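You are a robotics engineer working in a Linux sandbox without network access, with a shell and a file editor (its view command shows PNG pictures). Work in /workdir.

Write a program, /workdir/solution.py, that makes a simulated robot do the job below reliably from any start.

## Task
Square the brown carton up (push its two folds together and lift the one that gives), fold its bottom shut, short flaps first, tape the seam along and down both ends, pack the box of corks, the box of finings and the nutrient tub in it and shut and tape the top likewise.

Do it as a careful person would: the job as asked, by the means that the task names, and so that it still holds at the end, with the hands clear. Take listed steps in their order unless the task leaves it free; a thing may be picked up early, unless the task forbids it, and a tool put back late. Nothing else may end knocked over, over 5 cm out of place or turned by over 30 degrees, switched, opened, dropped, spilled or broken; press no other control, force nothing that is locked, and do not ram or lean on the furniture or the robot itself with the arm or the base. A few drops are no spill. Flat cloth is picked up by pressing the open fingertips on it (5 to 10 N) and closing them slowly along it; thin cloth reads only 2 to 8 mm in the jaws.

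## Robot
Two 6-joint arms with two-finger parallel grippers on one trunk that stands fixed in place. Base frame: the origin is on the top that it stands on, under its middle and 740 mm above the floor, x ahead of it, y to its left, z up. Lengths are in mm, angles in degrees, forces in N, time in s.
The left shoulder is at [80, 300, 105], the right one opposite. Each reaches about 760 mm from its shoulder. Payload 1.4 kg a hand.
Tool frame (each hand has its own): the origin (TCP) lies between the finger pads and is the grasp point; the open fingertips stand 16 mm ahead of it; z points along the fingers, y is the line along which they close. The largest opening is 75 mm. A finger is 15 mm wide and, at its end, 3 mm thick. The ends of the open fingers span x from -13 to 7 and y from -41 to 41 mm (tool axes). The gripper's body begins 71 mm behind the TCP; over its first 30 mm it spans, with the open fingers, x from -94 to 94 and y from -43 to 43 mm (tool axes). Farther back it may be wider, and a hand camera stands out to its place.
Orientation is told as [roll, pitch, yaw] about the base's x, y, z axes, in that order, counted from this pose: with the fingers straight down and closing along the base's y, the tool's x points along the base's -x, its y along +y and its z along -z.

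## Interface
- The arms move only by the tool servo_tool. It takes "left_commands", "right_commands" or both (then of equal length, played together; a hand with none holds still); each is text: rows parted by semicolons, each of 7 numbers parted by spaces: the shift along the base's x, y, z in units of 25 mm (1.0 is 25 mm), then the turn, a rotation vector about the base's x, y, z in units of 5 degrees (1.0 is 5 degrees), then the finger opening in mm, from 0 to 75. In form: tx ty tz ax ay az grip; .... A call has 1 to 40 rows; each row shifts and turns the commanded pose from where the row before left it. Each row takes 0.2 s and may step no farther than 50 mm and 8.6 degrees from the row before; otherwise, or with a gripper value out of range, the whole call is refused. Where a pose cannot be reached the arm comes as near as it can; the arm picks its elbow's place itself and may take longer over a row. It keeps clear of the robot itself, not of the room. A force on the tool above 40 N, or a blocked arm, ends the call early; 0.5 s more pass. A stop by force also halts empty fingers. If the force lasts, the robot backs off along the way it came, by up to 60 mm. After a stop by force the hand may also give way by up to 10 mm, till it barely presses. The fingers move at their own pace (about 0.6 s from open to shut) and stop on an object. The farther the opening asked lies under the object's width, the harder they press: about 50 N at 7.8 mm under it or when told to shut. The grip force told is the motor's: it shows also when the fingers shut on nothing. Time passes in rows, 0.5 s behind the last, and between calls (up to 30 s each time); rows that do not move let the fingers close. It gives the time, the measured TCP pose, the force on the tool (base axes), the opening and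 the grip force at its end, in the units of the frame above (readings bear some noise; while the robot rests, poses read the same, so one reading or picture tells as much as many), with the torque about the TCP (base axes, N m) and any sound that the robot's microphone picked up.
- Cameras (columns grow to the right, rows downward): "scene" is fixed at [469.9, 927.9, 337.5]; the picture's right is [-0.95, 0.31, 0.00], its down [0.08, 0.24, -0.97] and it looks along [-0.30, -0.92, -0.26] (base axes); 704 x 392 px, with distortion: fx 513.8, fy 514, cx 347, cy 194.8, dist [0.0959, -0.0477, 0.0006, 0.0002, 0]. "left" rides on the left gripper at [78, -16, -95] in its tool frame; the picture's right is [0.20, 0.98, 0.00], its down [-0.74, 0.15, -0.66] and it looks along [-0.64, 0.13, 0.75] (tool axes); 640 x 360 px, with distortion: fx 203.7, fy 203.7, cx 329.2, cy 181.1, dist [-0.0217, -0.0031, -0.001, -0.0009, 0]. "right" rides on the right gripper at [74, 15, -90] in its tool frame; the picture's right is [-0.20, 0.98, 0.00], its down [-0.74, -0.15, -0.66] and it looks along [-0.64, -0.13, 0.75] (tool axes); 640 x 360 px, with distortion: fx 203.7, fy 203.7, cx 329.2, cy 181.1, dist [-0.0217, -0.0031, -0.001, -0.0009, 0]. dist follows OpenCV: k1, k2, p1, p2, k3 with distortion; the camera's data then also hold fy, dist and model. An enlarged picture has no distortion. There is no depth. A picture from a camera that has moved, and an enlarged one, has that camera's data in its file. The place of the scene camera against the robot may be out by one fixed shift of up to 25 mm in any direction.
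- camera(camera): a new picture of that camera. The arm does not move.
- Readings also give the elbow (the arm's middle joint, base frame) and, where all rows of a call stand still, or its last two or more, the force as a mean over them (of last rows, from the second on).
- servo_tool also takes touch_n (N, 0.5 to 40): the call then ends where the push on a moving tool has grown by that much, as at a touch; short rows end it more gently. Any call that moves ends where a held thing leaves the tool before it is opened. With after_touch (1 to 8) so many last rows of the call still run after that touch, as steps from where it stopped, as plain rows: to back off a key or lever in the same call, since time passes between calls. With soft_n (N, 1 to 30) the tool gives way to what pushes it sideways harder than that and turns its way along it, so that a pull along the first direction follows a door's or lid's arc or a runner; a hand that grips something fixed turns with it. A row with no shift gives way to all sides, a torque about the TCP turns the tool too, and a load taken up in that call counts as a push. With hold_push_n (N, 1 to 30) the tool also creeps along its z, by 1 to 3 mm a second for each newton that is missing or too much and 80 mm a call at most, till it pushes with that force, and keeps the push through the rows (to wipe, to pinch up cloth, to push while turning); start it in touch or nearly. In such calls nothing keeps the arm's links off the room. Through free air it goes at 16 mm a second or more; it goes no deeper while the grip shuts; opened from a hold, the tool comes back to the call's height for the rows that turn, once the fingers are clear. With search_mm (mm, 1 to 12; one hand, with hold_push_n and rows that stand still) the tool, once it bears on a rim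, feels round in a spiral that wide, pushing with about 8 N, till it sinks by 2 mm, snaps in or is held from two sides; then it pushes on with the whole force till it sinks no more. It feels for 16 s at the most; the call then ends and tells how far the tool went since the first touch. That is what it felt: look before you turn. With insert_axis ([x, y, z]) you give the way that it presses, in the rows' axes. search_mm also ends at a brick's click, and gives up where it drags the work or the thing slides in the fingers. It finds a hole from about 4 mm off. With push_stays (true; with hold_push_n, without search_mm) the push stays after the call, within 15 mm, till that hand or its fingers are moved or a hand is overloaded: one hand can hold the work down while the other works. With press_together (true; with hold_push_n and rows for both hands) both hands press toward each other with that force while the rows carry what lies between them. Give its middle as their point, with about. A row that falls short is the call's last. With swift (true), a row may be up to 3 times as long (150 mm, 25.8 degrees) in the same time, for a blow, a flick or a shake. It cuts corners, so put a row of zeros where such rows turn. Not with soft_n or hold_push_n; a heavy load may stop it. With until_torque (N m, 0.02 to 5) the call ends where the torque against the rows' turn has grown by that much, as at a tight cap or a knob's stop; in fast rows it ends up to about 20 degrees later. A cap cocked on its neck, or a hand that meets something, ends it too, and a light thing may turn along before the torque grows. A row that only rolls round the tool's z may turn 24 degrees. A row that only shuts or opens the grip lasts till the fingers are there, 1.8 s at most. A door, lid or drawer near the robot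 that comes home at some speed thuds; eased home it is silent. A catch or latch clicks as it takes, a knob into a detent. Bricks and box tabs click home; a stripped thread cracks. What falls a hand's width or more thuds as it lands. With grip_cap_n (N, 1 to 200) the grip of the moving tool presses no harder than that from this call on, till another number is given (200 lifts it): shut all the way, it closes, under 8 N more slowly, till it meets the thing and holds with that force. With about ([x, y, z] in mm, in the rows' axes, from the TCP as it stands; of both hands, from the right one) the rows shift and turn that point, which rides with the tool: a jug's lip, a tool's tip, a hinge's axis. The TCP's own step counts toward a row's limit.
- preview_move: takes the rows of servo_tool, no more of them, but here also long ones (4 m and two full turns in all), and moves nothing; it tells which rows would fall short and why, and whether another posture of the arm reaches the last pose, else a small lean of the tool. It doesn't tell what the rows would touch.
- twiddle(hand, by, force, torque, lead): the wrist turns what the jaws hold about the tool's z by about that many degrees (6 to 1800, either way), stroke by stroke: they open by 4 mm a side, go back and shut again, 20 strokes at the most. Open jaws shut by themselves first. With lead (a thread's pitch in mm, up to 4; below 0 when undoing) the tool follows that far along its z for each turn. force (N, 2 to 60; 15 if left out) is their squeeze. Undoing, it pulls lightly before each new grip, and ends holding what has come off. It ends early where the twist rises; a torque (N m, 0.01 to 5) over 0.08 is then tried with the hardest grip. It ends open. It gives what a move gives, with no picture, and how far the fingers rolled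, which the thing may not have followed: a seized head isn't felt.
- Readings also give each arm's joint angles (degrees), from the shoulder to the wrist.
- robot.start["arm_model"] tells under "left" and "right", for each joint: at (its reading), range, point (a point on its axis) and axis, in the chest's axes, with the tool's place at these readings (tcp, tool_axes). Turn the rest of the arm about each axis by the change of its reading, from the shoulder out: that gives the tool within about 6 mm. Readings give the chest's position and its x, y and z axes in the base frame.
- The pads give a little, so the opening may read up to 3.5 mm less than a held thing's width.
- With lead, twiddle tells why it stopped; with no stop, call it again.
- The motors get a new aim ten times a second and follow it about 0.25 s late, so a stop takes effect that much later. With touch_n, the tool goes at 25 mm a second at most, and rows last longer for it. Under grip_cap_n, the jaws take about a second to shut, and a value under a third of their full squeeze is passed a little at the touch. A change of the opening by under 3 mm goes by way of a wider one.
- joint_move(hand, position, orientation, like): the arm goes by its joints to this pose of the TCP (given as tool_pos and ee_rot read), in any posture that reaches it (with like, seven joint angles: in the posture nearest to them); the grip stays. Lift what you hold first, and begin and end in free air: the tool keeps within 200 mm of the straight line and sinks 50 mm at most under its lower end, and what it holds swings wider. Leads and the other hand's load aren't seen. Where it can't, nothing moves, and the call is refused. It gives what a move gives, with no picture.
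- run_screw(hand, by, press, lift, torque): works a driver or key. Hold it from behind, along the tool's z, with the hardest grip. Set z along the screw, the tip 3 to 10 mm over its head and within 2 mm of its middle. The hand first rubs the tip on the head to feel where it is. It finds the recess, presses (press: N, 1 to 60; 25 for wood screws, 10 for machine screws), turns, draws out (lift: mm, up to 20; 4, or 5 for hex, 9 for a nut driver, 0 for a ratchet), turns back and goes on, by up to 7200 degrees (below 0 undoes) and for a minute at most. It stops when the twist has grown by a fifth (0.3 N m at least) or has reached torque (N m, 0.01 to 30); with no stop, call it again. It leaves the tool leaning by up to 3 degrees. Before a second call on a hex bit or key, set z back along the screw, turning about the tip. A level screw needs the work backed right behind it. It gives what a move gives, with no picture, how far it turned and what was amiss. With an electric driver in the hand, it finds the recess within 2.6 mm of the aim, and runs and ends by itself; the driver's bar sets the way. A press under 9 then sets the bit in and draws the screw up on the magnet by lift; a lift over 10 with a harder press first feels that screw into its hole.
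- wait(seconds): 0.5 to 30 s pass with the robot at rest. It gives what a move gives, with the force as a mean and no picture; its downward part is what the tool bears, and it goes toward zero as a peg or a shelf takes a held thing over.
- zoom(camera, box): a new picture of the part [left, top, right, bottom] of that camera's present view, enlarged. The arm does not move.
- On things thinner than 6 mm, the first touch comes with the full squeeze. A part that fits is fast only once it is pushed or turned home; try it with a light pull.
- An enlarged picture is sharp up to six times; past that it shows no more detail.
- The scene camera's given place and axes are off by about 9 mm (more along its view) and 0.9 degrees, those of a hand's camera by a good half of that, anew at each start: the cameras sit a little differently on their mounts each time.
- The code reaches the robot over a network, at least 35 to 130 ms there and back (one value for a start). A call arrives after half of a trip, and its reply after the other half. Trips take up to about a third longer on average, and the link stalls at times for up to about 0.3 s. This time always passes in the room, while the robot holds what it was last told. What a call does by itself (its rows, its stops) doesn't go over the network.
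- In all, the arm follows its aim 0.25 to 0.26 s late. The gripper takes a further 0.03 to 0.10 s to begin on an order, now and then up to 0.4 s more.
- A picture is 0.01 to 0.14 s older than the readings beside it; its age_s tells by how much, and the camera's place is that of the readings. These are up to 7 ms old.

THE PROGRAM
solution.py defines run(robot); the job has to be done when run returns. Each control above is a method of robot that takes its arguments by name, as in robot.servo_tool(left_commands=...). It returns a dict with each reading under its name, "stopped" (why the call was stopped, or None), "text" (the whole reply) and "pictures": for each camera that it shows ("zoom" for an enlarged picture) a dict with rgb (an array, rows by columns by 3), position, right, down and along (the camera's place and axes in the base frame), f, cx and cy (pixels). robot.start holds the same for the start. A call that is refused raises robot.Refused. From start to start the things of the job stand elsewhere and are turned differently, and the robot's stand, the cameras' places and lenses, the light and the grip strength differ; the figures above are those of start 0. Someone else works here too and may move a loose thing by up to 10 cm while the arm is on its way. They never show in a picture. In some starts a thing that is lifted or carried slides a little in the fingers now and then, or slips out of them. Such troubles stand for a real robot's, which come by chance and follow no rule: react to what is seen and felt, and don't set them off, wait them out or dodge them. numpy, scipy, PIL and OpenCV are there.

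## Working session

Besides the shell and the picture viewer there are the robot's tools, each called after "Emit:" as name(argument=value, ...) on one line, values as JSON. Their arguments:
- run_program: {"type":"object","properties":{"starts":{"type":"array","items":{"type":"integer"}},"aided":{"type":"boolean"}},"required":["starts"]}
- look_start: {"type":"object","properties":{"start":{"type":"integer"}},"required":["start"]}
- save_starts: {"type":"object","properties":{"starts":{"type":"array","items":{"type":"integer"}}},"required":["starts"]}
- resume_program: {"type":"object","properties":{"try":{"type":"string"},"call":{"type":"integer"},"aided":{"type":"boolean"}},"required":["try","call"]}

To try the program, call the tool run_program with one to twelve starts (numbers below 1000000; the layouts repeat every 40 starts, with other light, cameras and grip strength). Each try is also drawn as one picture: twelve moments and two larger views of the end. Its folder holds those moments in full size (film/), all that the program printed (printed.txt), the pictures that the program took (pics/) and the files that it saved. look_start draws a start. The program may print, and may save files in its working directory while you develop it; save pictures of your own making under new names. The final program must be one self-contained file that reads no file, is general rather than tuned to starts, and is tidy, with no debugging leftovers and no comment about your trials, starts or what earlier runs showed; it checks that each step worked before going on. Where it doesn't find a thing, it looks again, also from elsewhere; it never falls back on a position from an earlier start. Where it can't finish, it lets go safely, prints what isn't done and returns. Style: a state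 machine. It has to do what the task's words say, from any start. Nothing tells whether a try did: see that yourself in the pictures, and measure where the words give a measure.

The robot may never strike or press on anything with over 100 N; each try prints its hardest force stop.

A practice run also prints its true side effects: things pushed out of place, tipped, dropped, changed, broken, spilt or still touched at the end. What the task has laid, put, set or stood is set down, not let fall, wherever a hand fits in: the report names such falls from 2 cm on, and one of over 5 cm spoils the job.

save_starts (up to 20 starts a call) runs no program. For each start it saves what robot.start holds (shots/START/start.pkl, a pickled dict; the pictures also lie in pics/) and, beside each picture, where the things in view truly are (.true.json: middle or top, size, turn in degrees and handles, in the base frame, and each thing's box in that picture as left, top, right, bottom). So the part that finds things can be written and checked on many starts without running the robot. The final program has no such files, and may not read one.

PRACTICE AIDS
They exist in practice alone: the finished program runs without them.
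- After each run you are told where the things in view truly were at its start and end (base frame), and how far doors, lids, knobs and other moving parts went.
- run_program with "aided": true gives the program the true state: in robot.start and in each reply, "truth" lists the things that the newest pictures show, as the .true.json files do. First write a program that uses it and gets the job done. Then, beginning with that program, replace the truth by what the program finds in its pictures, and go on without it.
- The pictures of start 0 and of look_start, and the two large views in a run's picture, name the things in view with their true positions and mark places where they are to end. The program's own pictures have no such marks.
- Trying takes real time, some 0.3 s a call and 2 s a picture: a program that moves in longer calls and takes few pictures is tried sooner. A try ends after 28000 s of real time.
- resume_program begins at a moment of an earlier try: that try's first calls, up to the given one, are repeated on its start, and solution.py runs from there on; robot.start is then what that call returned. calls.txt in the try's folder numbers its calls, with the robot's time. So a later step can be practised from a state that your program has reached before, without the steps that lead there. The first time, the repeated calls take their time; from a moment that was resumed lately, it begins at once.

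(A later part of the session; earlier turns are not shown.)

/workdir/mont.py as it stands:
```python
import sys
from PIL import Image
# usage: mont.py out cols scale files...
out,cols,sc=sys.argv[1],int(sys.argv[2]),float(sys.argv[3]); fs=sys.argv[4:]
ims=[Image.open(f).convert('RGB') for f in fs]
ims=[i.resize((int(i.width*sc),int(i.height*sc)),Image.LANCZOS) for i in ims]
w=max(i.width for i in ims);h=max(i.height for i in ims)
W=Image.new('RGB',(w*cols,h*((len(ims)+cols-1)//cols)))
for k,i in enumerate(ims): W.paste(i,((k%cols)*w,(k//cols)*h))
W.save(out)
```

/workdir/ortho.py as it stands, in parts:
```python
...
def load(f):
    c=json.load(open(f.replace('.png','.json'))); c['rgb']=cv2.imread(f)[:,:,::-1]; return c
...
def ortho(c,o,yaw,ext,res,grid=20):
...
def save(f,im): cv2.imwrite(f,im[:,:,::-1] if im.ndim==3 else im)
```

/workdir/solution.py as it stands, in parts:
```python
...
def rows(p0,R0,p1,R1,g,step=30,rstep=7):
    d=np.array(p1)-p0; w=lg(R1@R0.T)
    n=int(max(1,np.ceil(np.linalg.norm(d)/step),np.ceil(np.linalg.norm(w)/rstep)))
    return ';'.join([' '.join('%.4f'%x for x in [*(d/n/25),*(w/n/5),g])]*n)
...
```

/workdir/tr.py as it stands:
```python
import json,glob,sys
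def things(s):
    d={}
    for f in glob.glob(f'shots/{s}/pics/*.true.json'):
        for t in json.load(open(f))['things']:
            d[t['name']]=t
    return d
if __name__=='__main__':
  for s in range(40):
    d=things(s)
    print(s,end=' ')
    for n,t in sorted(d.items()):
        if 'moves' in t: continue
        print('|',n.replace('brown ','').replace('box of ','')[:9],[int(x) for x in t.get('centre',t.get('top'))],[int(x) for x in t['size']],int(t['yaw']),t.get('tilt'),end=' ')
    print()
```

View /workdir/pics/a.png

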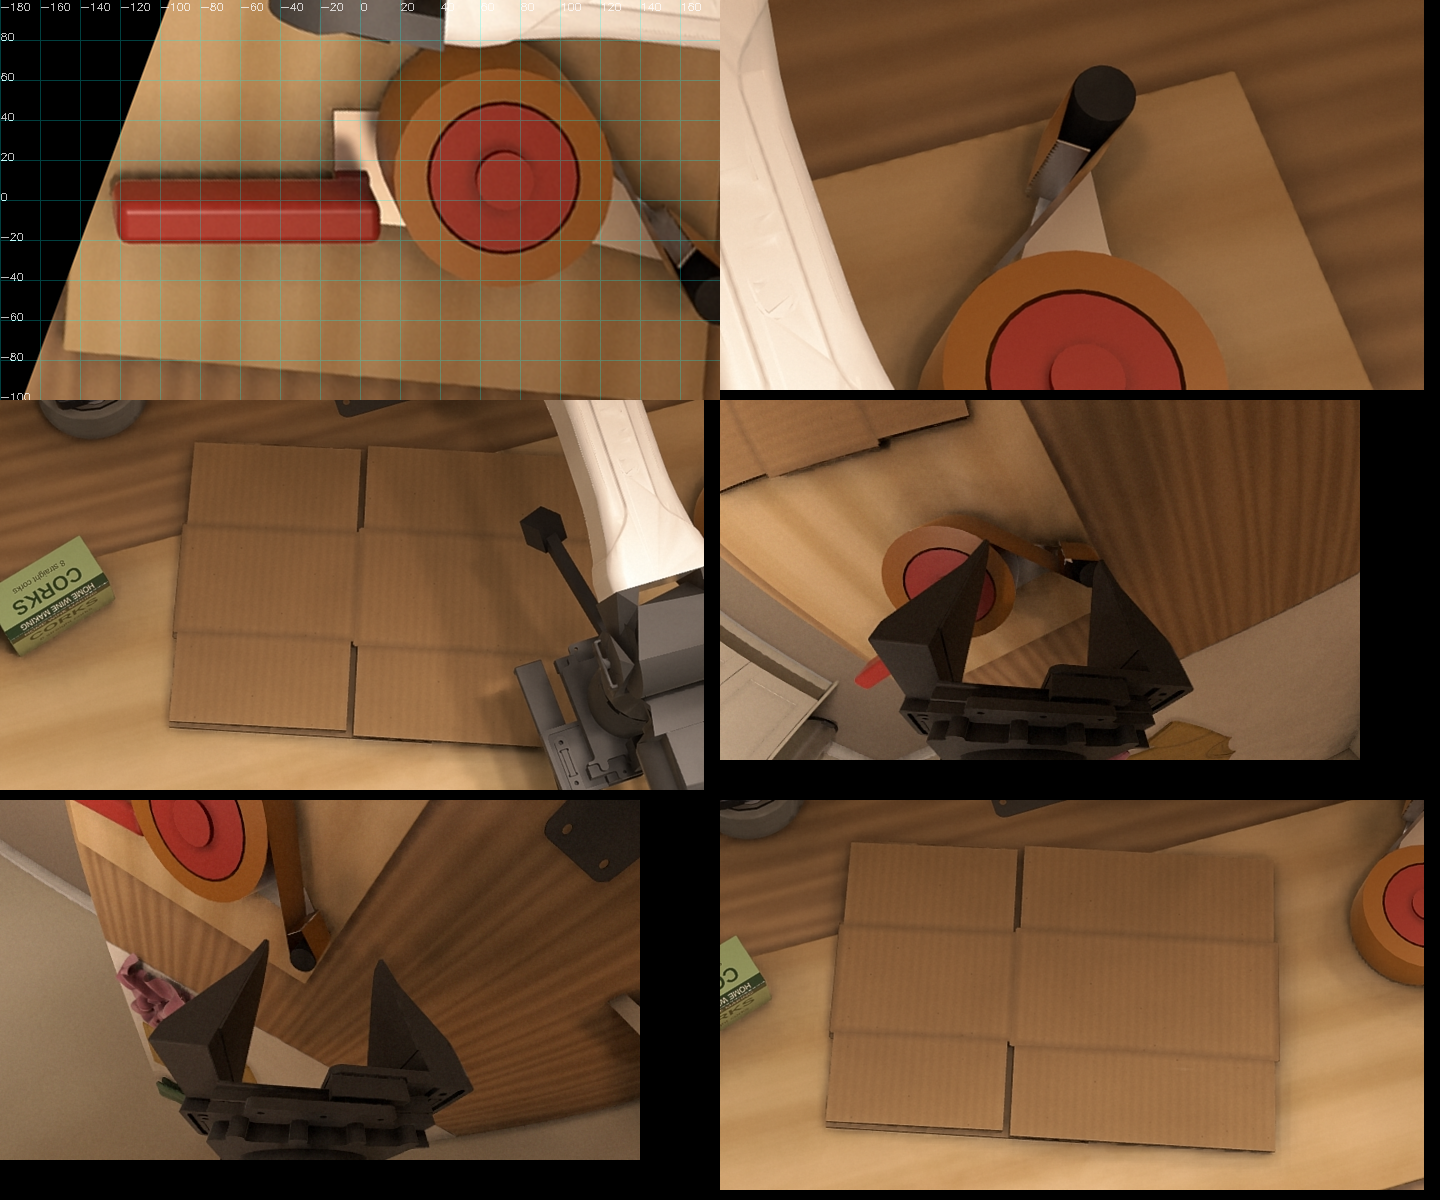

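```bash
cd /workdir; cat > src/base.py <<'E'
import numpy as np, json, time, pickle, cv2
from scipy.spatial.transform import Rotation as Rot
np.set_printoptions(precision=1,suppress=True,linewidth=200)
DOWN=np.diag([-1.,1,-1])
A=lambda *x: np.array(x,float)
def rv(v): return Rot.from_rotvec(np.radians(v)).as_matrix()
def lg(R): return np.degrees(Rot.from_matrix(R).as_rotvec())
def Rx(a): return rv([a,0,0])
def Ry(a): return rv([0,a,0])
def Rz(a): return rv([0,0,a])
def unit(v): v=np.array(v,float); return v/np.linalg.norm(v)
def cs(a): return np.cos(np.radians(a))
def sn(a): return np.sin(np.radians(a))
def frame(z,x):
    z=unit(z); x=unit(np.array(x,float)-z*np.dot(x,z)); return np.c_[x,np.cross(z,x),z]
SIDE={'left':1,'right':-1}
LO=A(-148,-88,-88,-88,-88,-118); HI=A(148,118,85,88,88,118)
T0=np.array([[0,0,1],[0,1,0],[-1,0,0.]])
def ik(h,p,R):
    W=np.array(p)-166.3*R[:,2]-44*R[:,0]-A(60,300*SIDE[h],105)
    a1=np.arctan2(W[1],W[0]); c,s=np.cos(a1),np.sin(a1)
    M=np.array([[c,s,0],[-s,c,0],[0,0,1]])@R
    a5=np.arcsin(np.clip(M[1,2],-1,1)); ph=np.arctan2(-M[2,2],M[0,2])
    a6=np.arctan2(M[1,0],M[1,1])
    r=np.hypot(W[0],W[1])-20-74*np.cos(ph); z=W[2]+74*np.sin(ph)
    d=np.hypot(r,z); L1=264; L2=252.24
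    e=np.arccos(np.clip((d*d-L1*L1-L2*L2)/(2*L1*L2),-1,1))
    a2=np.arctan2(r,z)-np.arctan2(L2*np.sin(e),L1+L2*np.cos(e))
    a3=e-np.arctan2(245,60)
    q=np.degrees([a1,a2,a3,ph-a2-a3,a5,a6])
    return q,min((q-LO).min(),(HI-q).min(),(L1+L2-d)/2)
def joints(r,h):
    q=r[h+'_joint angles']; s=SIDE[h]
    return A(-s*q[0],q[1],q[3]-90,q[4],s*(q[5]-90),-s*q[6])
def fk(h,q,full=False):
    p=A(60,300*SIDE[h],105); R=Rz(q[0]); P=[p]; AX=[R[:,2]]
    p=p+R@A(20,0,0); R=R@Ry(q[1]); P+=[p]; AX+=[R[:,1]]
    p=p+R@A(0,0,264); R=R@Ry(q[2]); P+=[p]; AX+=[R[:,1]]
    p=p+R@A(245,0,60); R=R@Ry(q[3]); P+=[p]; AX+=[R[:,1]]
    p=p+R@A(74,0,0); R=R@Rz(q[4]); P+=[p]; AX+=[R[:,2]]
    R=R@Rx(q[5]); P+=[p]; AX+=[R[:,0]]
    p=p+R@A(166.3,0,-44)
    return (p,R@T0,P,AX) if full else (p,R@T0)
def pose(r,h): return np.array(r[h+'_tool_pos'],float), Rot.from_euler('xyz',r[h+'_ee_rot'],degrees=True).as_matrix()@DOWN
def rpy(R): return Rot.from_matrix(R@DOWN).as_euler('xyz',degrees=True)
LOG=[]
def log(*a):
    with open('log.txt','a') as f: print(*a,file=f)
class Bot:
    def __init__(s,robot):
        s.robot=robot; s.r=robot.start
        if 'left_tool_pos' not in s.r: s.r=robot.wait(seconds=.5)
        s.cmd={h:pose(s.r,h) for h in SIDE}; s.g={h:(0 if s.r[h+'_grip_force']>5 else min(75,s.r[h+'_gripper_width'])) for h in SIDE}
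        s.T={}; s.upd(s.r); s.n=0
    def upd(s,r):
        for t in r.get('truth') or []: s.T[t['name'].replace('brown carton ','')]=t
        s.seen=[t['name'].replace('brown carton ','') for t in r.get('truth') or []]
        if 'left_tool_pos' in r: s.r=r
        for l in r['text'].split('\n'):
            if not l.startswith(('time','left_','right_','chest','taken','left joints allow','right joints allow')) and 'times; it has' not in l and l.strip(): log('   >>',l[:250])
        return r
    def pose(s,h): return pose(s.r,h)
    def show(s,tag='',hs=('left','right')):
        r=s.r
        for h in hs: log(tag,h[0],'t',r['time'],r[h+'_tool_pos'],'err',s.pose(h)[0]-s.cmd[h][0],lg(s.pose(h)[1]@s.cmd[h][1].T),'F',r[h+'_wrist_force'],'w',r[h+'_gripper_width'])
    def state(s,tag=''):
        o=[]
        for n,t in sorted(s.T.items()):
            if n not in s.seen: continue
            if 'now' in t: o.append(''.join(w[0] for w in n.split())+'=%d'%t['now'])
            elif n=='brown carton': o.append('C%s y%d t%d'%(t['centre'],t['yaw'],t['tilt']))
        log(tag,'t',s.r['time'],*o)
    def jm(s,h,p,R):
        q,m=ik(h,p,R)
        if m<0: log('IK!',h,p,q,m)
        k=SIDE[h]
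        r=s.upd(s.robot.joint_move(hand=h,position=[float(x) for x in p],orientation=[float(x) for x in rpy(R)],like=[float(x) for x in (-k*q[0],q[1],0,q[2]+90,q[3],90+k*q[4],-k*q[5])]))
        s.cmd[h]=(A(*p),R)
        if r['stopped']: s.cmd[h]=s.pose(h)
        return r
    def go(s,left=None,right=None,step=25,rstep=6,**kw):
        """each: list of (p,R[,g]) waypoints"""
        W={h:(w if isinstance(w,list) else [w]) for h,w in (('left',left),('right',right)) if w is not None}
        K=max(len(w) for w in W.values()); rows={h:[] for h in W}; cur={h:s.cmd[h] for h in W}
        for k in range(K):
            seg={}; n=1
            for h,w in W.items():
                x=w[min(k,len(w)-1)]; p=cur[h][0] if x[0] is None else A(*x[0]); R=cur[h][1] if x[1] is None else x[1]
                if len(x)>2: s.g[h]=x[2]
                q,m=ik(h,p,R)
                if m<0: log('IK!',h,p,q,m)
                d=p-cur[h][0]; a=lg(R@cur[h][1].T); seg[h]=(d,a); cur[h]=(p,R)
                n=int(max(n,np.ceil(np.linalg.norm(d)/step-1e-6),np.ceil(np.linalg.norm(a)/rstep-1e-6)))
            for h,(d,a) in seg.items(): rows[h]+=[' '.join('%.5f'%x for x in [*(d/n/25),*(a/n/5),s.g[h]])]*n
        N=len(rows[h])
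        for i in range(0,N,40):
            r=s.upd(s.robot.servo_tool(**{h+'_commands':';'.join(rows[h][i:i+40]) for h in W},**kw))
            if r['stopped']:
                for h in W: s.cmd[h]=s.pose(h)
                return r
        s.cmd.update(cur); return r
    def grip(s,h,g,**kw): return s.go(**{h:(None,None,g)},**kw)
    def rel(s,h,d,**kw): return s.go(**{h:(s.cmd[h][0]+d,None)},**kw)
    def cam(s,c): return s.upd(s.robot.camera(camera=c))['pictures'][c]
    def look(s,p,size=500,tag=''):
        if not hasattr(s,'sc'): s.sc=s.robot.start['pictures'].get('scene') or s.cam('scene')
        c=s.sc; d=A(*p)-c['position']; z=d@c['along']; u=c['cx']+c['f']*d@c['right']/z; v=c['cy']+c['f']*d@c['down']/z; w=min(350,c['f']*size/2/z); hh=w*392/704
        u=np.clip(u,w,704-w); v=np.clip(v,hh,392-hh)
        r=s.upd(s.robot.zoom(camera='scene',box=[int(u-w),int(v-hh),int(u+w),int(v+hh)])); s.state(tag)
        return r['pictures']['zoom']
E
cat src/base.py - > solution.py <<'E'
def run(robot):
    b=Bot(robot); out=[]
    for h in SIDE: log(fk(h,joints(b.r,h))[0],b.pose(h)[0],ik(h,*b.pose(h)),joints(b.r,h))
    p=A(380,400,150); d=robot.start['pictures']['scene']['position']-p; yaw=np.degrees(np.arctan2(d[1],d[0]))
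    for y,g in ((yaw-90,75),(yaw,75),(yaw,0),(yaw+90,0)):
        b.grip('left',g); b.jm('left',p,Rz(y)@DOWN); b.show()
        out.append((b.pose('left'),b.look(p+A(0,0,70),400)))
    pickle.dump(out,open('g.pkl','wb'))
E
```

```text
(no output)
```

Emit:
run_program(starts=[28])

```text
start 28: the program ran to its end; ended at 9 s after 12 calls; force stops 0; side effects: none; picture: runs/007_start28/film.png
truly, at the start (base frame, mm): brown carton middle [345.0, 141.0, 14.0], turned 89.0 degrees; box of corks middle [137.0, -61.0, 33.0], turned -103.0 degrees; brown carton inside top [390.0, 140.0, 91.0], turned 89.0 degrees; box of finings middle [253.0, -18.0, 40.0], turned 164.0 degrees; nutrient tub middle [450.0, -23.0, 44.0], turned -5.0 degrees; brown carton back bottom flap middle [437.0, 289.0, 23.0], turned to 0.0 degrees (shut 90.0, open 0.0); brown carton back wall middle [348.0, 291.0, 23.0], turned to 178.0 degrees (shut 90.0, open 0.0); brown carton right bottom flap middle [434.0, 324.0, 16.0], turned to -0.0 degrees (shut 90.0, open 0.0); brown carton right wall middle [349.0, 326.0, 16.0], turned to 2.0 degrees (shut 90.0, open 0.0); packing board middle [327.0, 216.0, 6.0], turned 89.0 degrees; brown carton back top flap middle [259.0, 292.0, 23.0], turned to 0.0 degrees (shut 90.0, open 0.0); brown carton right top flap middle [264.0, 327.0, 16.0], turned to -0.0 degrees (shut 90.0, open 0.0); brown carton front bottom flap middle [434.0, 139.0, 14.0], turned to 0.0 degrees (shut 90.0, open 0.0); brown carton left bottom flap middle [429.0, 104.0, 20.0], turned to 0.0 degrees (shut 90.0, open 0.0); brown carton left wall middle [345.0, 106.0, 20.0], turned to 2.0 degrees (shut 90.0, open 0.0); brown carton left top flap middle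 [260.0, 107.0, 20.0], turned to 0.0 degrees (shut 90.0, open 0.0)
truly, at the end (base frame, mm): brown carton middle [345.0, 141.0, 14.0], turned 89.0 degrees; box of corks middle [137.0, -61.0, 33.0], turned -103.0 degrees; brown carton inside top [390.0, 140.0, 91.0], turned 89.0 degrees; box of finings middle [253.0, -18.0, 40.0], turned 164.0 degrees; nutrient tub middle [450.0, -23.0, 44.0], turned -5.0 degrees; brown carton right wall middle [349.0, 326.0, 16.0], turned to 2.0 degrees (shut 90.0, open 0.0); brown carton right bottom flap middle [434.0, 324.0, 16.0], turned to -0.0 degrees (shut 90.0, open 0.0); brown carton back wall middle [348.0, 291.0, 23.0], turned to 178.0 degrees (shut 90.0, open 0.0); brown carton back bottom flap middle [437.0, 289.0, 23.0], turned to 0.0 degrees (shut 90.0, open 0.0); brown carton right top flap middle [264.0, 327.0, 16.0], turned to -0.0 degrees (shut 90.0, open 0.0); red tape gun middle [329.0, 529.0, 41.0], turned -176.0 degrees; brown carton back top flap middle [259.0, 292.0, 23.0], turned to 0.0 degrees (shut 90.0, open 0.0); packing board middle [327.0, 216.0, 6.0], turned 89.0 degrees; brown carton front bottom flap middle [434.0, 139.0, 14.0], turned to 0.0 degrees (shut 90.0, open 0.0); brown carton left wall middle [345.0, 106.0, 20.0], turned to 2.0 degrees (shut 90.0, open 0.0); brown carton left bottom flap middle [429.0, 104.0, 20.0], turned to 0.0 degrees (shut 90.0, open 0.0)
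truly, parts that move: brown carton back bottom flap turns from 90 (shut) to 0 (open) degrees: 0 at the start, 0 to 0 on the way, 0 at the end; brown carton back wall turns from 90 (shut) to 0 (open) degrees: 178 at the start, 178 to 178 on the way, 178 at the end; brown carton right bottom flap turns from 90 (shut) to 0 (open) degrees: -0 at the start, -0 to -0 on the way, -0 at the end; brown carton right wall turns from 90 (shut) to 0 (open) degrees: 2 at the start, 2 to 2 on the way, 2 at the end; brown carton back top flap turns from 90 (shut) to 0 (open) degrees: 0 at the start, 0 to 0 on the way, 0 at the end; brown carton right top flap turns from 90 (shut) to 0 (open) degrees: -0 at the start, -0 to -0 on the way, -0 at the end; brown carton front bottom flap turns from 90 (shut) to 0 (open) degrees: 0 at the start, 0 to 0 on the way, 0 at the end; brown carton left bottom flap turns from 90 (shut) to 0 (open) degrees: 0 at the start, 0 to 0 on the way, 0 at the end
```

```bash
cd /workdir; ls runs/007_start28; cat runs/007_start28/log.txt; python3 -c "
from ortho import *
import pickle
o=pickle.load(open('runs/007_start28/g.pkl','rb'))
for i,((p,R),c) in enumerate(o):
    M=R[:,[0,2,1]] if i in(0,3) else R[:,[1,2,0]]
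    M=M*[1,-1,1]
    c=dict(c); c['position']=M.T@(c['position']-p)
    for k in ('right','down','along'): c[k]=M.T@c[k]
    c['rgb']=(255*(c['rgb']/255)**.6).astype(np.uint8)
    save(f'pics/b{i}.png',ortho(c,[0,0,0],0,[-130,130,-40,190],.4))
"; python3 mont.py pics/a.png 2 1 pics/b?.png
```

```text
calls.txt
film
film.png
g.pkl
log.txt
pics
printed.txt
solution.py
[397.9 294.7 126.7] [398.  294.4 126.6] (array([ -0.5,  25.5, -17. ,  82.2,  -0.6,  -0.8]), np.float64(5.815768219782868)) [ -0.5  25.5 -17.   82.2  -0.6  -0.8]
[ 397.9 -295.   126.4] [ 397.7 -295.   126.2] (array([  0.5,  25.4, -16.8,  82.1,   0.5,   0.8]), np.float64(5.942546083070923)) [  0.5  25.4 -16.8  82.    0.5   0.8]
 l t 2.1 [381.6, 398.2, 147.4] err [ 1.6 -1.8 -2.6] [-0.2 -0.2  4.1] F [2.8, 2.1, 2.0] w 75.0
 r t 2.1 [397.8, -294.6, 126.2] err [0.1 0.4 0. ] [0. 0. 0.] F [0.6, -0.1, -1.0] w 75.0
 t 2.1
 l t 4.3 [377.9, 401.1, 152.0] err [-2.1  1.1  2. ] [ 0.1 -0.8 -4.3] F [-3.0, -2.2, -1.5] w 75.0
 r t 4.3 [397.8, -294.6, 126.2] err [0.1 0.4 0. ] [0. 0. 0.] F [0.4, 0.9, 0.5] w 75.0
 t 4.3
 l t 6.5 [378.3, 397.9, 152.6] err [-1.7 -2.1  2.6] [ 0.  -0.6 -0.7] F [-3.1, -0.7, -1.6] w 0.0
 r t 6.5 [397.8, -294.7, 126.2] err [0.1 0.3 0. ] [0. 0. 0.] F [0.4, 0.5, 0.1] w 75.0
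 t 6.5
 l t 8.8 [377.0, 396.5, 147.1] err [-3.  -3.5 -2.9] [-0.6  0.9 -4.6] F [2.8, 0.9, 1.2] w 0.0
 r t 8.8 [397.8, -294.7, 126.2] err [0.1 0.3 0. ] [0. 0. 0.] F [0.0, -0.3, -0.5] w 75.0
 t 8.8
```

View /workdir/pics/a.png

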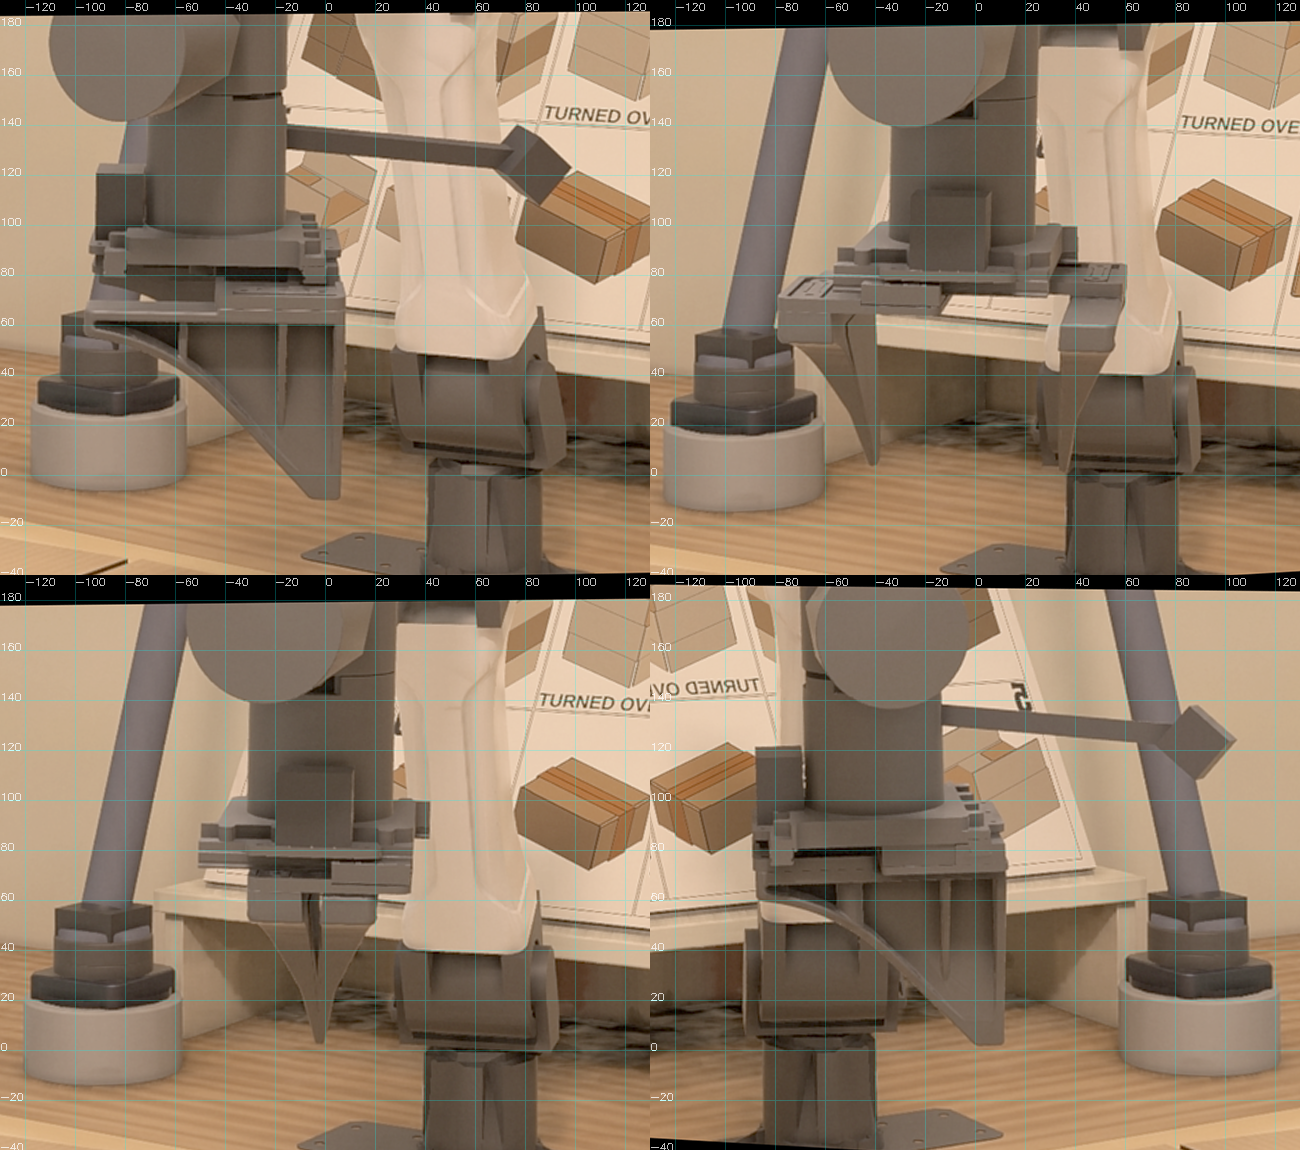

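```bash
cd /workdir
cat src/base.py - > solution.py <<'E'
def run(robot):
    b=Bot(robot); c=b.T['brown carton']; C=A(*c['centre']); C[2]=12; Q=Rz(c['yaw']-90)
    W=lambda x,y,z: C+Q@A(x,y,z)
    b.go(left=(None,None,0),right=(None,None,0))
    RR=Q@Rx(50)@DOWN; RL=Q@Rz(90)@DOWN
    b.jm('right',W(0,-116,100),Q@Rx(10)@DOWN); b.jm('left',W(0,285,100),RL)
    b.go(right=(W(0,-120,19),None),left=(W(0,285,19),None)); b.show('down')
    b.look(W(0,60,60),700)
    for y in (270,264,258,252):
        b.go(left=(W(0,y,19),None),step=5); b.show('push'); b.state()
    for a in (4,7,10,15,20,30,40,50,60,70,80,90,100):
        RR=Q@Rx(max(10,a-48))@DOWN
        b.go(left=(W(0,110+150*cs(a)-8*(a<25),150*sn(a)+max(-5,16-a)),None),right=(W(0,-118,3)-16*RR[:,2],RR),step=5); b.show('arc%d'%a); b.state()
        if a in (10,30,60,100): b.look(W(0,60,60),700)
    b.rel('left',A(0,150,0),step=10); b.look(W(0,60,60),700)
    robot.wait(seconds=5); b.look(W(0,60,60),700)
E
```

```text
(no output)
```

Emit:
run_program(starts=[11], aided=true)

```text
start 11: the program ran to its end; ended at 37 s after 30 calls; force stops 0; side effects: parcel nutrient is still touched; picture: runs/008_start11/film.png
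truly, at the start (base frame, mm): brown carton middle [348.0, -25.0, 14.0], turned 89.0 degrees; box of corks middle [232.0, -215.0, 37.0], turned -86.0 degrees; brown carton inside top [392.0, -26.0, 91.0], turned 89.0 degrees; box of finings middle [322.0, -229.0, 40.0], turned 103.0 degrees; nutrient tub middle [421.0, -181.0, 44.0], turned -148.0 degrees; red tape gun middle [329.0, 363.0, 41.0], turned -176.0 degrees; brown carton right bottom flap middle [435.0, 159.0, 16.0], turned to -0.0 degrees (shut 90.0, open 0.0); brown carton right wall middle [350.0, 160.0, 16.0], turned to 2.0 degrees (shut 90.0, open 0.0); brown carton back wall middle [350.0, 125.0, 23.0], turned to 178.0 degrees (shut 90.0, open 0.0); brown carton back bottom flap middle [438.0, 124.0, 23.0], turned to 0.0 degrees (shut 90.0, open 0.0); brown carton back top flap middle [261.0, 126.0, 23.0], turned to 0.0 degrees (shut 90.0, open 0.0); brown carton left bottom flap middle [432.0, -61.0, 20.0], turned to 0.0 degrees (shut 90.0, open 0.0); brown carton left wall middle [347.0, -60.0, 20.0], turned to 2.0 degrees (shut 90.0, open 0.0); packing board middle [329.0, 50.0, 6.0], turned 89.0 degrees; brown carton left top flap middle [262.0, -59.0, 20.0], turned to 0.0 degrees (shut 90.0, open 0.0); brown carton front bottom flap middle [436.0, -26.0, 14.0], turned to 0.0 degrees (shut 90.0, open 0.0)
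truly, at the end (base frame, mm): brown carton middle [348.0, -25.0, 14.0], turned 89.0 degrees; box of corks middle [232.0, -215.0, 37.0], turned -86.0 degrees; brown carton inside top [392.0, -26.0, 91.0], turned 89.0 degrees; box of finings middle [322.0, -229.0, 40.0], turned 103.0 degrees; nutrient tub middle [430.0, -187.0, 44.0], turned -155.0 degrees; brown carton left wall middle [347.0, -60.0, 20.0], turned to 2.0 degrees (shut 90.0, open 0.0); brown carton left bottom flap middle [432.0, -61.0, 20.0], turned to 0.0 degrees (shut 90.0, open 0.0); brown carton left top flap middle [262.0, -59.0, 20.0], turned to 0.0 degrees (shut 90.0, open 0.0); brown carton front bottom flap middle [437.0, -26.0, 14.0], turned to 0.0 degrees (shut 90.0, open 0.0); brown carton front top flap middle [259.0, -24.0, 14.0], turned to 0.0 degrees (shut 90.0, open 0.0); brown carton right wall middle [350.0, 160.0, 16.0], turned to 2.0 degrees (shut 90.0, open 0.0); red tape gun middle [329.0, 363.0, 41.0], turned -176.0 degrees; brown carton back wall middle [350.0, 125.0, 23.0], turned to 178.0 degrees (shut 90.0, open 0.0); brown carton right bottom flap middle [435.0, 159.0, 16.0], turned to -0.0 degrees (shut 90.0, open 0.0); brown carton right top flap middle [265.0, 161.0, 16.0], turned to -0.0 degrees (shut 90.0, open 0.0); packing board middle [329.0, 50.0, 6.0], turned 89.0 degrees
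truly, parts that move: brown carton right bottom flap turns from 90 (shut) to 0 (open) degrees: -0 at the start, -0 to -0 on the way, -0 at the end; brown carton right wall turns from 90 (shut) to 0 (open) degrees: 2 at the start, 2 to 2 on the way, 2 at the end; brown carton back wall turns from 90 (shut) to 0 (open) degrees: 178 at the start, 178 to 178 on the way, 178 at the end; brown carton back bottom flap turns from 90 (shut) to 0 (open) degrees: 0 at the start, 0 to 0 on the way, 0 at the end; brown carton back top flap turns from 90 (shut) to 0 (open) degrees: 0 at the start, 0 to 0 on the way, 0 at the end; brown carton left bottom flap turns from 90 (shut) to 0 (open) degrees: 0 at the start, 0 to 0 on the way, 0 at the end; brown carton left wall turns from 90 (shut) to 0 (open) degrees: 2 at the start, 2 to 2 on the way, 2 at the end; brown carton left top flap turns from 90 (shut) to 0 (open) degrees: 0 at the start, 0 to 0 on the way, 0 at the end
```

```bash
cd /workdir; cat > last.sh <<'E'
#!/bin/bash
# last.sh cols scale : montage of last run's own pictures
D=$(ls -d runs/* | tail -1); echo $D
python3 mont.py pics/a.png ${1:-3} ${2:-0.7} $(ls $D/pics/*.png | grep -v /000_)
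E
chmod +x last.sh; ./last.sh; head -24 runs/008_start11/log.txt
```

```text
runs/008_start11
down l t 5.0 [349.3, 256.5, 37.1] err [-3.7 -3.5  6.1] [-0.6  0.6 -0.6] F [0.3, 0.0, 1.7] w 0.0
down r t 5.0 [342.8, -145.0, 43.3] err [-3.1 -0.  12.3] [-0.7  0.1  0.3] F [-1.1, 0.0, 8.1] w 0.0
 t 5.0 bbf=0 btf=0 bw=178 C[348.0, -25.0, 14.0] y89 t0 fbf=0 lbf=0 ltf=0 lw=2 rbf=0 rtf=0 rw=2
push l t 6.5 [354.6, 245.7, 36.8] err [1.9 0.7 5.8] [-0.6 -0.6 -0.1] F [0.9, 0.6, 1.4] w 0.0
push r t 6.5 [343.0, -144.9, 43.2] err [-2.9  0.1 12.2] [-0.7  0.1  0.3] F [0.1, 0.0, 7.2] w 0.0
 t 6.5 bbf=0 btf=0 bw=178 C[348.0, -25.0, 14.0] y89 t0 fbf=0 lbf=0 ltf=0 lw=2 rbf=0 rtf=0 rw=2
push l t 7.5 [354.2, 239.4, 36.8] err [1.6 0.4 5.8] [-0.6 -0.5  0. ] F [0.8, 1.2, 1.8] w 0.0
push r t 7.5 [343.1, -144.8, 43.2] err [-2.8  0.2 12.2] [-0.6  0.   0.3] F [0.3, 1.6, 7.6] w 0.0
 t 7.5 bbf=0 btf=0 bw=178 C[348.0, -25.0, 14.0] y89 t0 fbf=0 lbf=0 ltf=0 lw=2 rbf=0 rtf=0 rw=2
push l t 8.6 [354.1, 233.6, 36.7] err [1.6 0.6 5.7] [-0.6 -0.5  0. ] F [0.2, 1.1, 1.7] w 0.0
push r t 8.6 [343.2, -144.7, 43.2] err [-2.7  0.3 12.2] [-0.6  0.   0.3] F [-0.2, 1.4, 7.7] w 0.0
 t 8.6 bbf=0 btf=0 bw=178 C[348.0, -25.0, 14.0] y89 t0 fbf=0 lbf=0 ltf=0 lw=2 rbf=0 rtf=0 rw=2
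push l t 9.6 [353.1, 227.3, 36.7] err [0.7 0.3 5.7] [-0.6 -0.5 -0.1] F [-0.1, 0.4, 2.2] w 0.0
push r t 9.6 [343.4, -144.6, 43.0] err [-2.5  0.4 12. ] [-0.6  0.   0.3] F [0.4, 0.1, 7.8] w 0.0
 t 9.6 bbf=0 btf=0 bw=178 C[348.0, -25.0, 14.0] y89 t0 fbf=0 lbf=0 ltf=0 lw=2 rbf=0 rtf=0 rw=2
arc4 l t 10.4 [353.1, 227.2, 36.7] err [0.7 0.6 2.2] [-0.6 -0.5  0.1] F [-0.6, 0.1, 1.2] w 0.0
arc4 r t 10.4 [343.4, -144.6, 43.1] err [-2.5  1.2 12.3] [-0.6  0.   0.3] F [0.6, 1.3, 7.9] w 0.0
 t 10.4 bbf=0 btf=0 bw=178 C[348.0, -25.0, 14.0] y89 t0 fbf=0 lbf=0 ltf=0 lw=2 rbf=0 rtf=0 rw=2
arc7 l t 11.2 [349.7, 226.6, 36.5] err [-2.7  0.8 -2.8] [-0.6  0.3  0.1] F [-2.5, 0.5, -1.0] w 0.0
arc7 r t 11.2 [343.5, -144.6, 43.0] err [-2.4  1.2 12.2] [-0.5 -0.1  0.3] F [0.1, 1.5, 8.1] w 0.0
 t 11.2 bbf=0 btf=0 bw=178 C[348.0, -25.0, 14.0] y89 t0 fbf=0 lbf=0 ltf=0 lw=2 rbf=0 rtf=0 rw=2
arc10 l t 12.0 [350.2, 224.8, 40.5] err [-2.2  0.1 -3.5] [-0.5  0.5  0.1] F [-2.1, 0.8, -1.1] w 0.0
arc10 r t 12.0 [343.6, -144.5, 43.0] err [-2.3  1.3 12.2] [-0.5 -0.1  0.3] F [0.0, 1.2, 7.8] w 0.0
 t 12.0 bbf=0 btf=0 bw=178 C[348.0, -25.0, 14.0] y89 t0 fbf=0 lbf=0 ltf=0 lw=2 rbf=0 rtf=0 rw=2
```

View /workdir/pics/a.png

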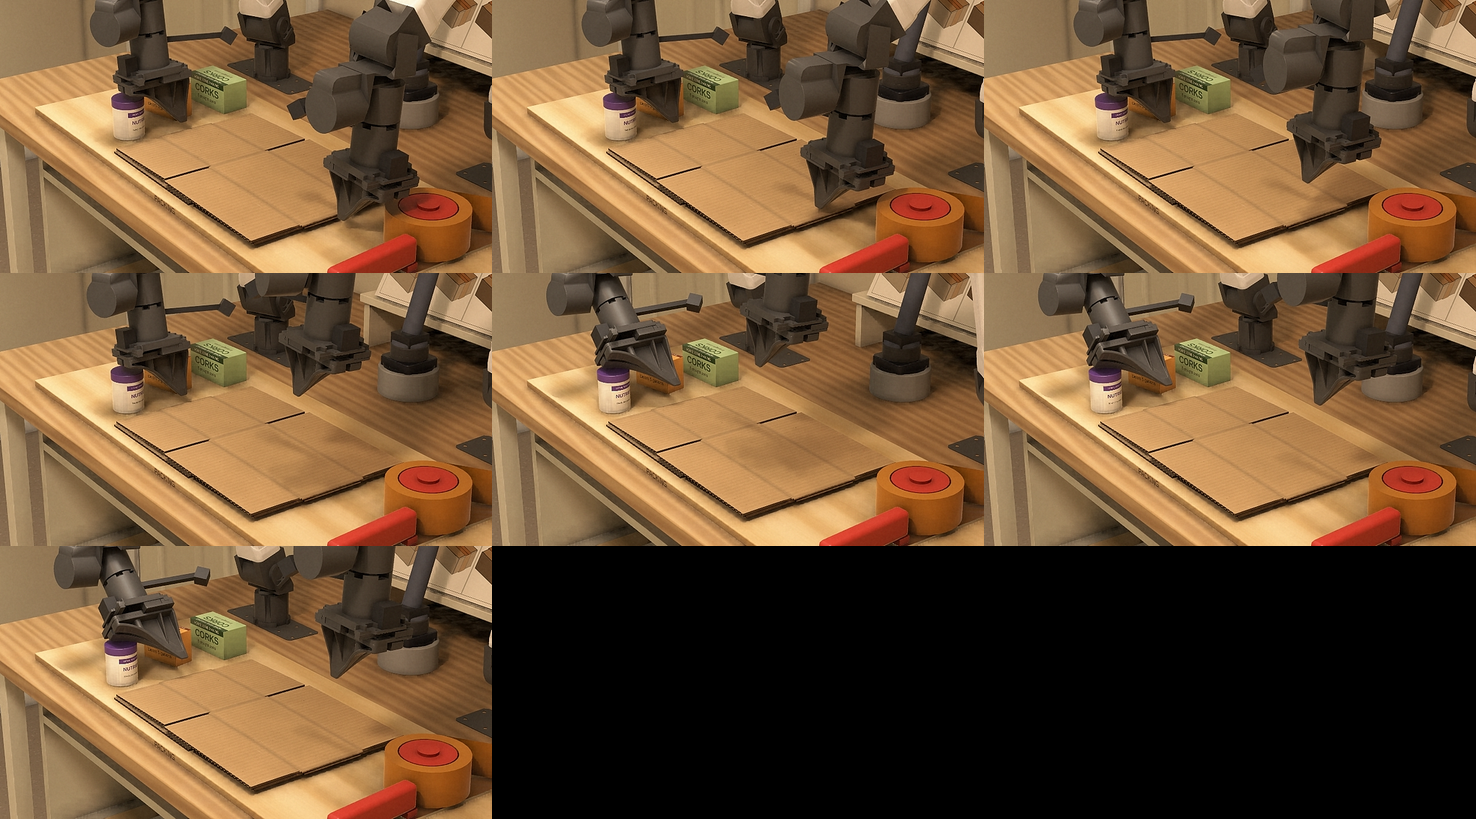

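```bash
cd /workdir; cat src/base.py - > solution.py <<'E'
def run(robot):
    b=Bot(robot); out=[]; rng=np.random.default_rng(1)
    for h in SIDE:
        k=SIDE[h]; Qs=[]
        while len(Qs)<30:
            q=rng.uniform(A(-70,-35,-60,-30,-70,-112),A(70,60,60,85,70,112)); p,R=fk(h,q)
            if not(170<p[2]<420 and 170<p[0]<520 and -30<k*p[1]<520): continue
            c=p+R@A(78,-16*k,-95); a=R@A(-.64,.13*k,.75)
            if c[2]<150 or c[0]<130 or a[2]>-.45 or (p+R@A(-90,0,-40))[2]<150: continue
            g=c-a*c[2]/a[2]
            if not(150<g[0]<520 and -250<g[1]<500): continue
            Qs.append(q)
        cur=joints(b.r,h); home=b.pose(h)
        while Qs:
            i=int(np.argmin([np.abs((q-cur)*A(2,2,2,1,1,.7)).sum() for q in Qs])); cur=Qs.pop(i)
            try: b.jm(h,*fk(h,cur))
            except robot.Refused as e: log('refused',e); continue
            b.upd(robot.wait(seconds=.5))
            out.append((h,joints(b.r,h),b.pose(h),cur,b.cam(h)))
        b.jm(h,*fk(h,A(40*k,0,0,60,0,0)))
    pickle.dump((out,b.T,b.cam('scene')),open('cal.pkl','wb'))
E
```

```text
(no output)
```

Emit:
run_program(starts=[11,2,3], aided=true)

```text
start 11: the program ran to its end; ended at 146 s after 183 calls; force stops 0; side effects: none; picture: runs/009_start11/film.png
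truly, at the start (base frame, mm): brown carton middle [348.0, -25.0, 14.0], turned 89.0 degrees; box of corks middle [232.0, -215.0, 37.0], turned -86.0 degrees; brown carton inside top [392.0, -26.0, 91.0], turned 89.0 degrees; box of finings middle [322.0, -229.0, 40.0], turned 103.0 degrees; nutrient tub middle [421.0, -181.0, 44.0], turned -148.0 degrees; red tape gun middle [329.0, 363.0, 41.0], turned -176.0 degrees; brown carton right bottom flap middle [435.0, 159.0, 16.0], turned to -0.0 degrees (shut 90.0, open 0.0); brown carton right wall middle [350.0, 160.0, 16.0], turned to 2.0 degrees (shut 90.0, open 0.0); brown carton back wall middle [350.0, 125.0, 23.0], turned to 178.0 degrees (shut 90.0, open 0.0); brown carton back bottom flap middle [438.0, 124.0, 23.0], turned to 0.0 degrees (shut 90.0, open 0.0); brown carton back top flap middle [261.0, 126.0, 23.0], turned to 0.0 degrees (shut 90.0, open 0.0); brown carton left bottom flap middle [432.0, -61.0, 20.0], turned to 0.0 degrees (shut 90.0, open 0.0); brown carton left wall middle [347.0, -60.0, 20.0], turned to 2.0 degrees (shut 90.0, open 0.0); packing board middle [329.0, 50.0, 6.0], turned 89.0 degrees; brown carton left top flap middle [262.0, -59.0, 20.0], turned to 0.0 degrees (shut 90.0, open 0.0); brown carton front bottom flap middle [436.0, -26.0, 14.0], turned to 0.0 degrees (shut 90.0, open 0.0)
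truly, at the end (base frame, mm): box of corks middle [232.0, -215.0, 37.0], turned -86.0 degrees; brown carton inside top [392.0, -26.0, 91.0], turned 89.0 degrees; box of finings middle [322.0, -229.0, 40.0], turned 103.0 degrees; nutrient tub middle [421.0, -181.0, 44.0], turned -148.0 degrees; red tape gun middle [329.0, 363.0, 41.0], turned -176.0 degrees; pink straining cloth middle [399.0, 729.0, 13.0], its own corners [[316.0, 848.0, 1.0], [301.0, 629.0, 2.0], [470.0, 603.0, 2.0], [475.0, 837.0, 1.0]], 37% lying open; brown carton right wall middle [350.0, 160.0, 16.0], turned to 2.0 degrees (shut 90.0, open 0.0); brown carton right bottom flap middle [435.0, 159.0, 16.0], turned to -0.0 degrees (shut 90.0, open 0.0); brown carton back wall middle [350.0, 125.0, 23.0], turned to 178.0 degrees (shut 90.0, open 0.0)
truly, parts that move: brown carton right bottom flap turns from 90 (shut) to 0 (open) degrees: -0 at the start, -0 to -0 on the way, -0 at the end; brown carton right wall turns from 90 (shut) to 0 (open) degrees: 2 at the start, 2 to 2 on the way, 2 at the end; brown carton back wall turns from 90 (shut) to 0 (open) degrees: 178 at the start, 178 to 178 on the way, 178 at the end; brown carton back bottom flap turns from 90 (shut) to 0 (open) degrees: 0 at the start, 0 to 0 on the way, 0 at the end; brown carton back top flap turns from 90 (shut) to 0 (open) degrees: 0 at the start, 0 to 0 on the way, 0 at the end; brown carton left bottom flap turns from 90 (shut) to 0 (open) degrees: 0 at the start, 0 to 0 on the way, 0 at the end; brown carton left wall turns from 90 (shut) to 0 (open) degrees: 2 at the start, 2 to 2 on the way, 2 at the end; brown carton left top flap turns from 90 (shut) to 0 (open) degrees: 0 at the start, 0 to 0 on the way,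 0 at the end

start 2: the program ran to its end; ended at 136 s after 183 calls; force stops 0; side effects: none; picture: runs/009_start2/film.png
truly, at the start (base frame, mm): box of corks middle [189.0, -103.0, 37.0], turned -40.0 degrees; brown carton inside top [400.0, 173.0, 91.0], turned 89.0 degrees; box of finings middle [342.0, -148.0, 40.0], turned -92.0 degrees; nutrient tub middle [310.0, -45.0, 44.0], turned 88.0 degrees; brown carton back wall middle [356.0, 323.0, 23.0], turned to 178.0 degrees (shut 90.0, open 0.0); brown carton back bottom flap middle [445.0, 322.0, 23.0], turned to 0.0 degrees (shut 90.0, open 0.0); brown carton right bottom flap middle [442.0, 357.0, 16.0], turned to -0.0 degrees (shut 90.0, open 0.0); brown carton right wall middle [357.0, 358.0, 16.0], turned to 2.0 degrees (shut 90.0, open 0.0); packing board middle [336.0, 248.0, 6.0], turned 89.0 degrees; brown carton back top flap middle [267.0, 324.0, 23.0], turned to 0.0 degrees (shut 90.0, open 0.0); brown carton front bottom flap middle [444.0, 172.0, 14.0], turned to 0.0 degrees (shut 90.0, open 0.0); brown carton right top flap middle [272.0, 359.0, 16.0], turned to -0.0 degrees (shut 90.0, open 0.0); brown carton left bottom flap middle [440.0, 137.0, 20.0], turned to 0.0 degrees (shut 90.0, open 0.0); brown carton left wall middle [355.0, 138.0, 20.0], turned to 2.0 degrees (shut 90.0, open 0.0); brown carton left top flap middle [270.0, 139.0, 20.0], turned to 0.0 degrees (shut 90.0, open 0.0); red tape gun middle [335.0, 561.0, 41.0], turned -176.0 degrees
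truly, at the end (base frame, mm): brown carton middle [355.0, 173.0, 14.0], turned 89.0 degrees; box of corks middle [189.0, -103.0, 37.0], turned -40.0 degrees; brown carton inside top [400.0, 173.0, 91.0], turned 89.0 degrees; box of finings middle [342.0, -148.0, 40.0], turned -92.0 degrees; nutrient tub middle [310.0, -45.0, 44.0], turned 88.0 degrees; red tape gun middle [335.0, 561.0, 41.0], turned -176.0 degrees; brown carton right wall middle [357.0, 358.0, 16.0], turned to 2.0 degrees (shut 90.0, open 0.0); brown carton right top flap middle [272.0, 359.0, 16.0], turned to -0.0 degrees (shut 90.0, open 0.0); brown carton back wall middle [356.0, 323.0, 23.0], turned to 178.0 degrees (shut 90.0, open 0.0); brown carton back top flap middle [267.0, 324.0, 23.0], turned to 0.0 degrees (shut 90.0, open 0.0); brown carton right bottom flap middle [442.0, 357.0, 16.0], turned to -0.0 degrees (shut 90.0, open 0.0); brown carton back bottom flap middle [445.0, 322.0, 23.0], turned to 0.0 degrees (shut 90.0, open 0.0); packing board middle [336.0, 248.0, 6.0], turned 89.0 degrees; brown carton front top flap middle [266.0, 174.0, 14.0], turned to 0.0 degrees (shut 90.0, open 0.0); brown carton front bottom flap middle [444.0, 172.0, 14.0], turned to 0.0 degrees (shut 90.0, open 0.0); brown carton left wall middle [355.0, 138.0, 20.0], turned to 2.0 degrees (shut 90.0, open 0.0)
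truly, parts that move: brown carton back wall turns from 90 (shut) to 0 (open) degrees: 178 at the start, 178 to 178 on the way, 178 at the end; brown carton back bottom flap turns from 90 (shut) to 0 (open) degrees: 0 at the start, 0 to 0 on the way, 0 at the end; brown carton right bottom flap turns from 90 (shut) to 0 (open) degrees: -0 at the start, -0 to -0 on the way, -0 at the end; brown carton right wall turns from 90 (shut) to 0 (open) degrees: 2 at the start, 2 to 2 on the way, 2 at the end; brown carton back top flap turns from 90 (shut) to 0 (open) degrees: 0 at the start, 0 to 0 on the way, 0 at the end; brown carton front bottom flap turns from 90 (shut) to 0 (open) degrees: 0 at the start, 0 to 0 on the way, 0 at the end; brown carton right top flap turns from 90 (shut) to 0 (open) degrees: -0 at the start, -0 to -0 on the way, -0 at the end; brown carton left bottom flap turns from 90 (shut) to 0 (open) degrees: 0 at the start, 0 to 0 on the way, 0 at the end

start 3: the program ran to its end; ended at 133 s after 183 calls; force stops 0; side effects: none; picture: runs/009_start3/film.png
truly, at the start (base frame, mm): brown carton middle [282.0, -45.0, 14.0], turned 93.0 degrees; box of corks middle [243.0, -228.0, 37.0], turned 163.0 degrees; brown carton inside top [327.0, -43.0, 91.0], turned 93.0 degrees; box of finings middle [372.0, -369.0, 40.0], turned 73.0 degrees; nutrient tub middle [288.0, -348.0, 44.0], turned 116.0 degrees; red tape gun middle [321.0, 313.0, 41.0], turned -174.0 degrees; brown carton right bottom flap middle [358.0, 144.0, 16.0], turned to -0.0 degrees (shut 90.0, open 0.0); brown carton back bottom flap middle [363.0, 109.0, 23.0], turned to 0.0 degrees (shut 90.0, open 0.0); brown carton right wall middle [273.0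, 140.0, 16.0], turned to 2.0 degrees (shut 90.0, open 0.0); brown carton back wall middle [275.0, 105.0, 23.0], turned to 178.0 degrees (shut 90.0, open 0.0); brown carton left bottom flap middle [369.0, -76.0, 20.0], turned to 0.0 degrees (shut 90.0, open 0.0); brown carton left wall middle [284.0, -80.0, 20.0], turned to 2.0 degrees (shut 90.0, open 0.0); brown carton front bottom flap middle [371.0, -41.0, 14.0], turned to 0.0 degrees (shut 90.0, open 0.0); brown carton back top flap middle [186.0, 101.0, 23.0], turned to 0.0 degrees (shut 90.0, open 0.0); brown carton left top flap middle [199.0, -84.0, 20.0], turned to 0.0 degrees (shut 90.0, open 0.0); packing board middle [328.0, 0.0, 6.0], turned 91.0 degrees
truly, at the end (base frame, mm): box of corks middle [243.0, -228.0, 37.0], turned 163.0 degrees; brown carton inside top [327.0, -43.0, 91.0], turned 93.0 degrees; box of finings middle [372.0, -369.0, 40.0], turned 73.0 degrees; nutrient tub middle [288.0, -348.0, 44.0], turned 116.0 degrees; red tape gun middle [321.0, 313.0, 41.0], turned -174.0 degrees; brown carton back bottom flap middle [363.0, 109.0, 23.0], turned to 0.0 degrees (shut 90.0, open 0.0); brown carton back wall middle [275.0, 105.0, 23.0], turned to 178.0 degrees (shut 90.0, open 0.0)
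truly, parts that move: brown carton right bottom flap turns from 90 (shut) to 0 (open) degrees: -0 at the start, -0 to -0 on the way, -0 at the end; brown carton back bottom flap turns from 90 (shut) to 0 (open) degrees: 0 at the start, 0 to 0 on the way, 0 at the end; brown carton right wall turns from 90 (shut) to 0 (open) degrees: 2 at the start, 2 to 2 on the way, 2 at the end; brown carton back wall turns from 90 (shut) to 0 (open) degrees: 178 at the start, 178 to 178 on the way, 178 at the end; brown carton left bottom flap turns from 90 (shut) to 0 (open) degrees: 0 at the start, 0 to 0 on the way, 0 at the end; brown carton left wall turns from 90 (shut) to 0 (open) degrees: 2 at the start, 2 to 2 on the way, 2 at the end; brown carton front bottom flap turns from 90 (shut) to 0 (open) degrees: 0 at the start, 0 to 0 on the way, 0 at the end; brown carton back top flap turns from 90 (shut) to 0 (open) degrees: 0 at the start, 0 to 0 on the way, 0 at the end
```

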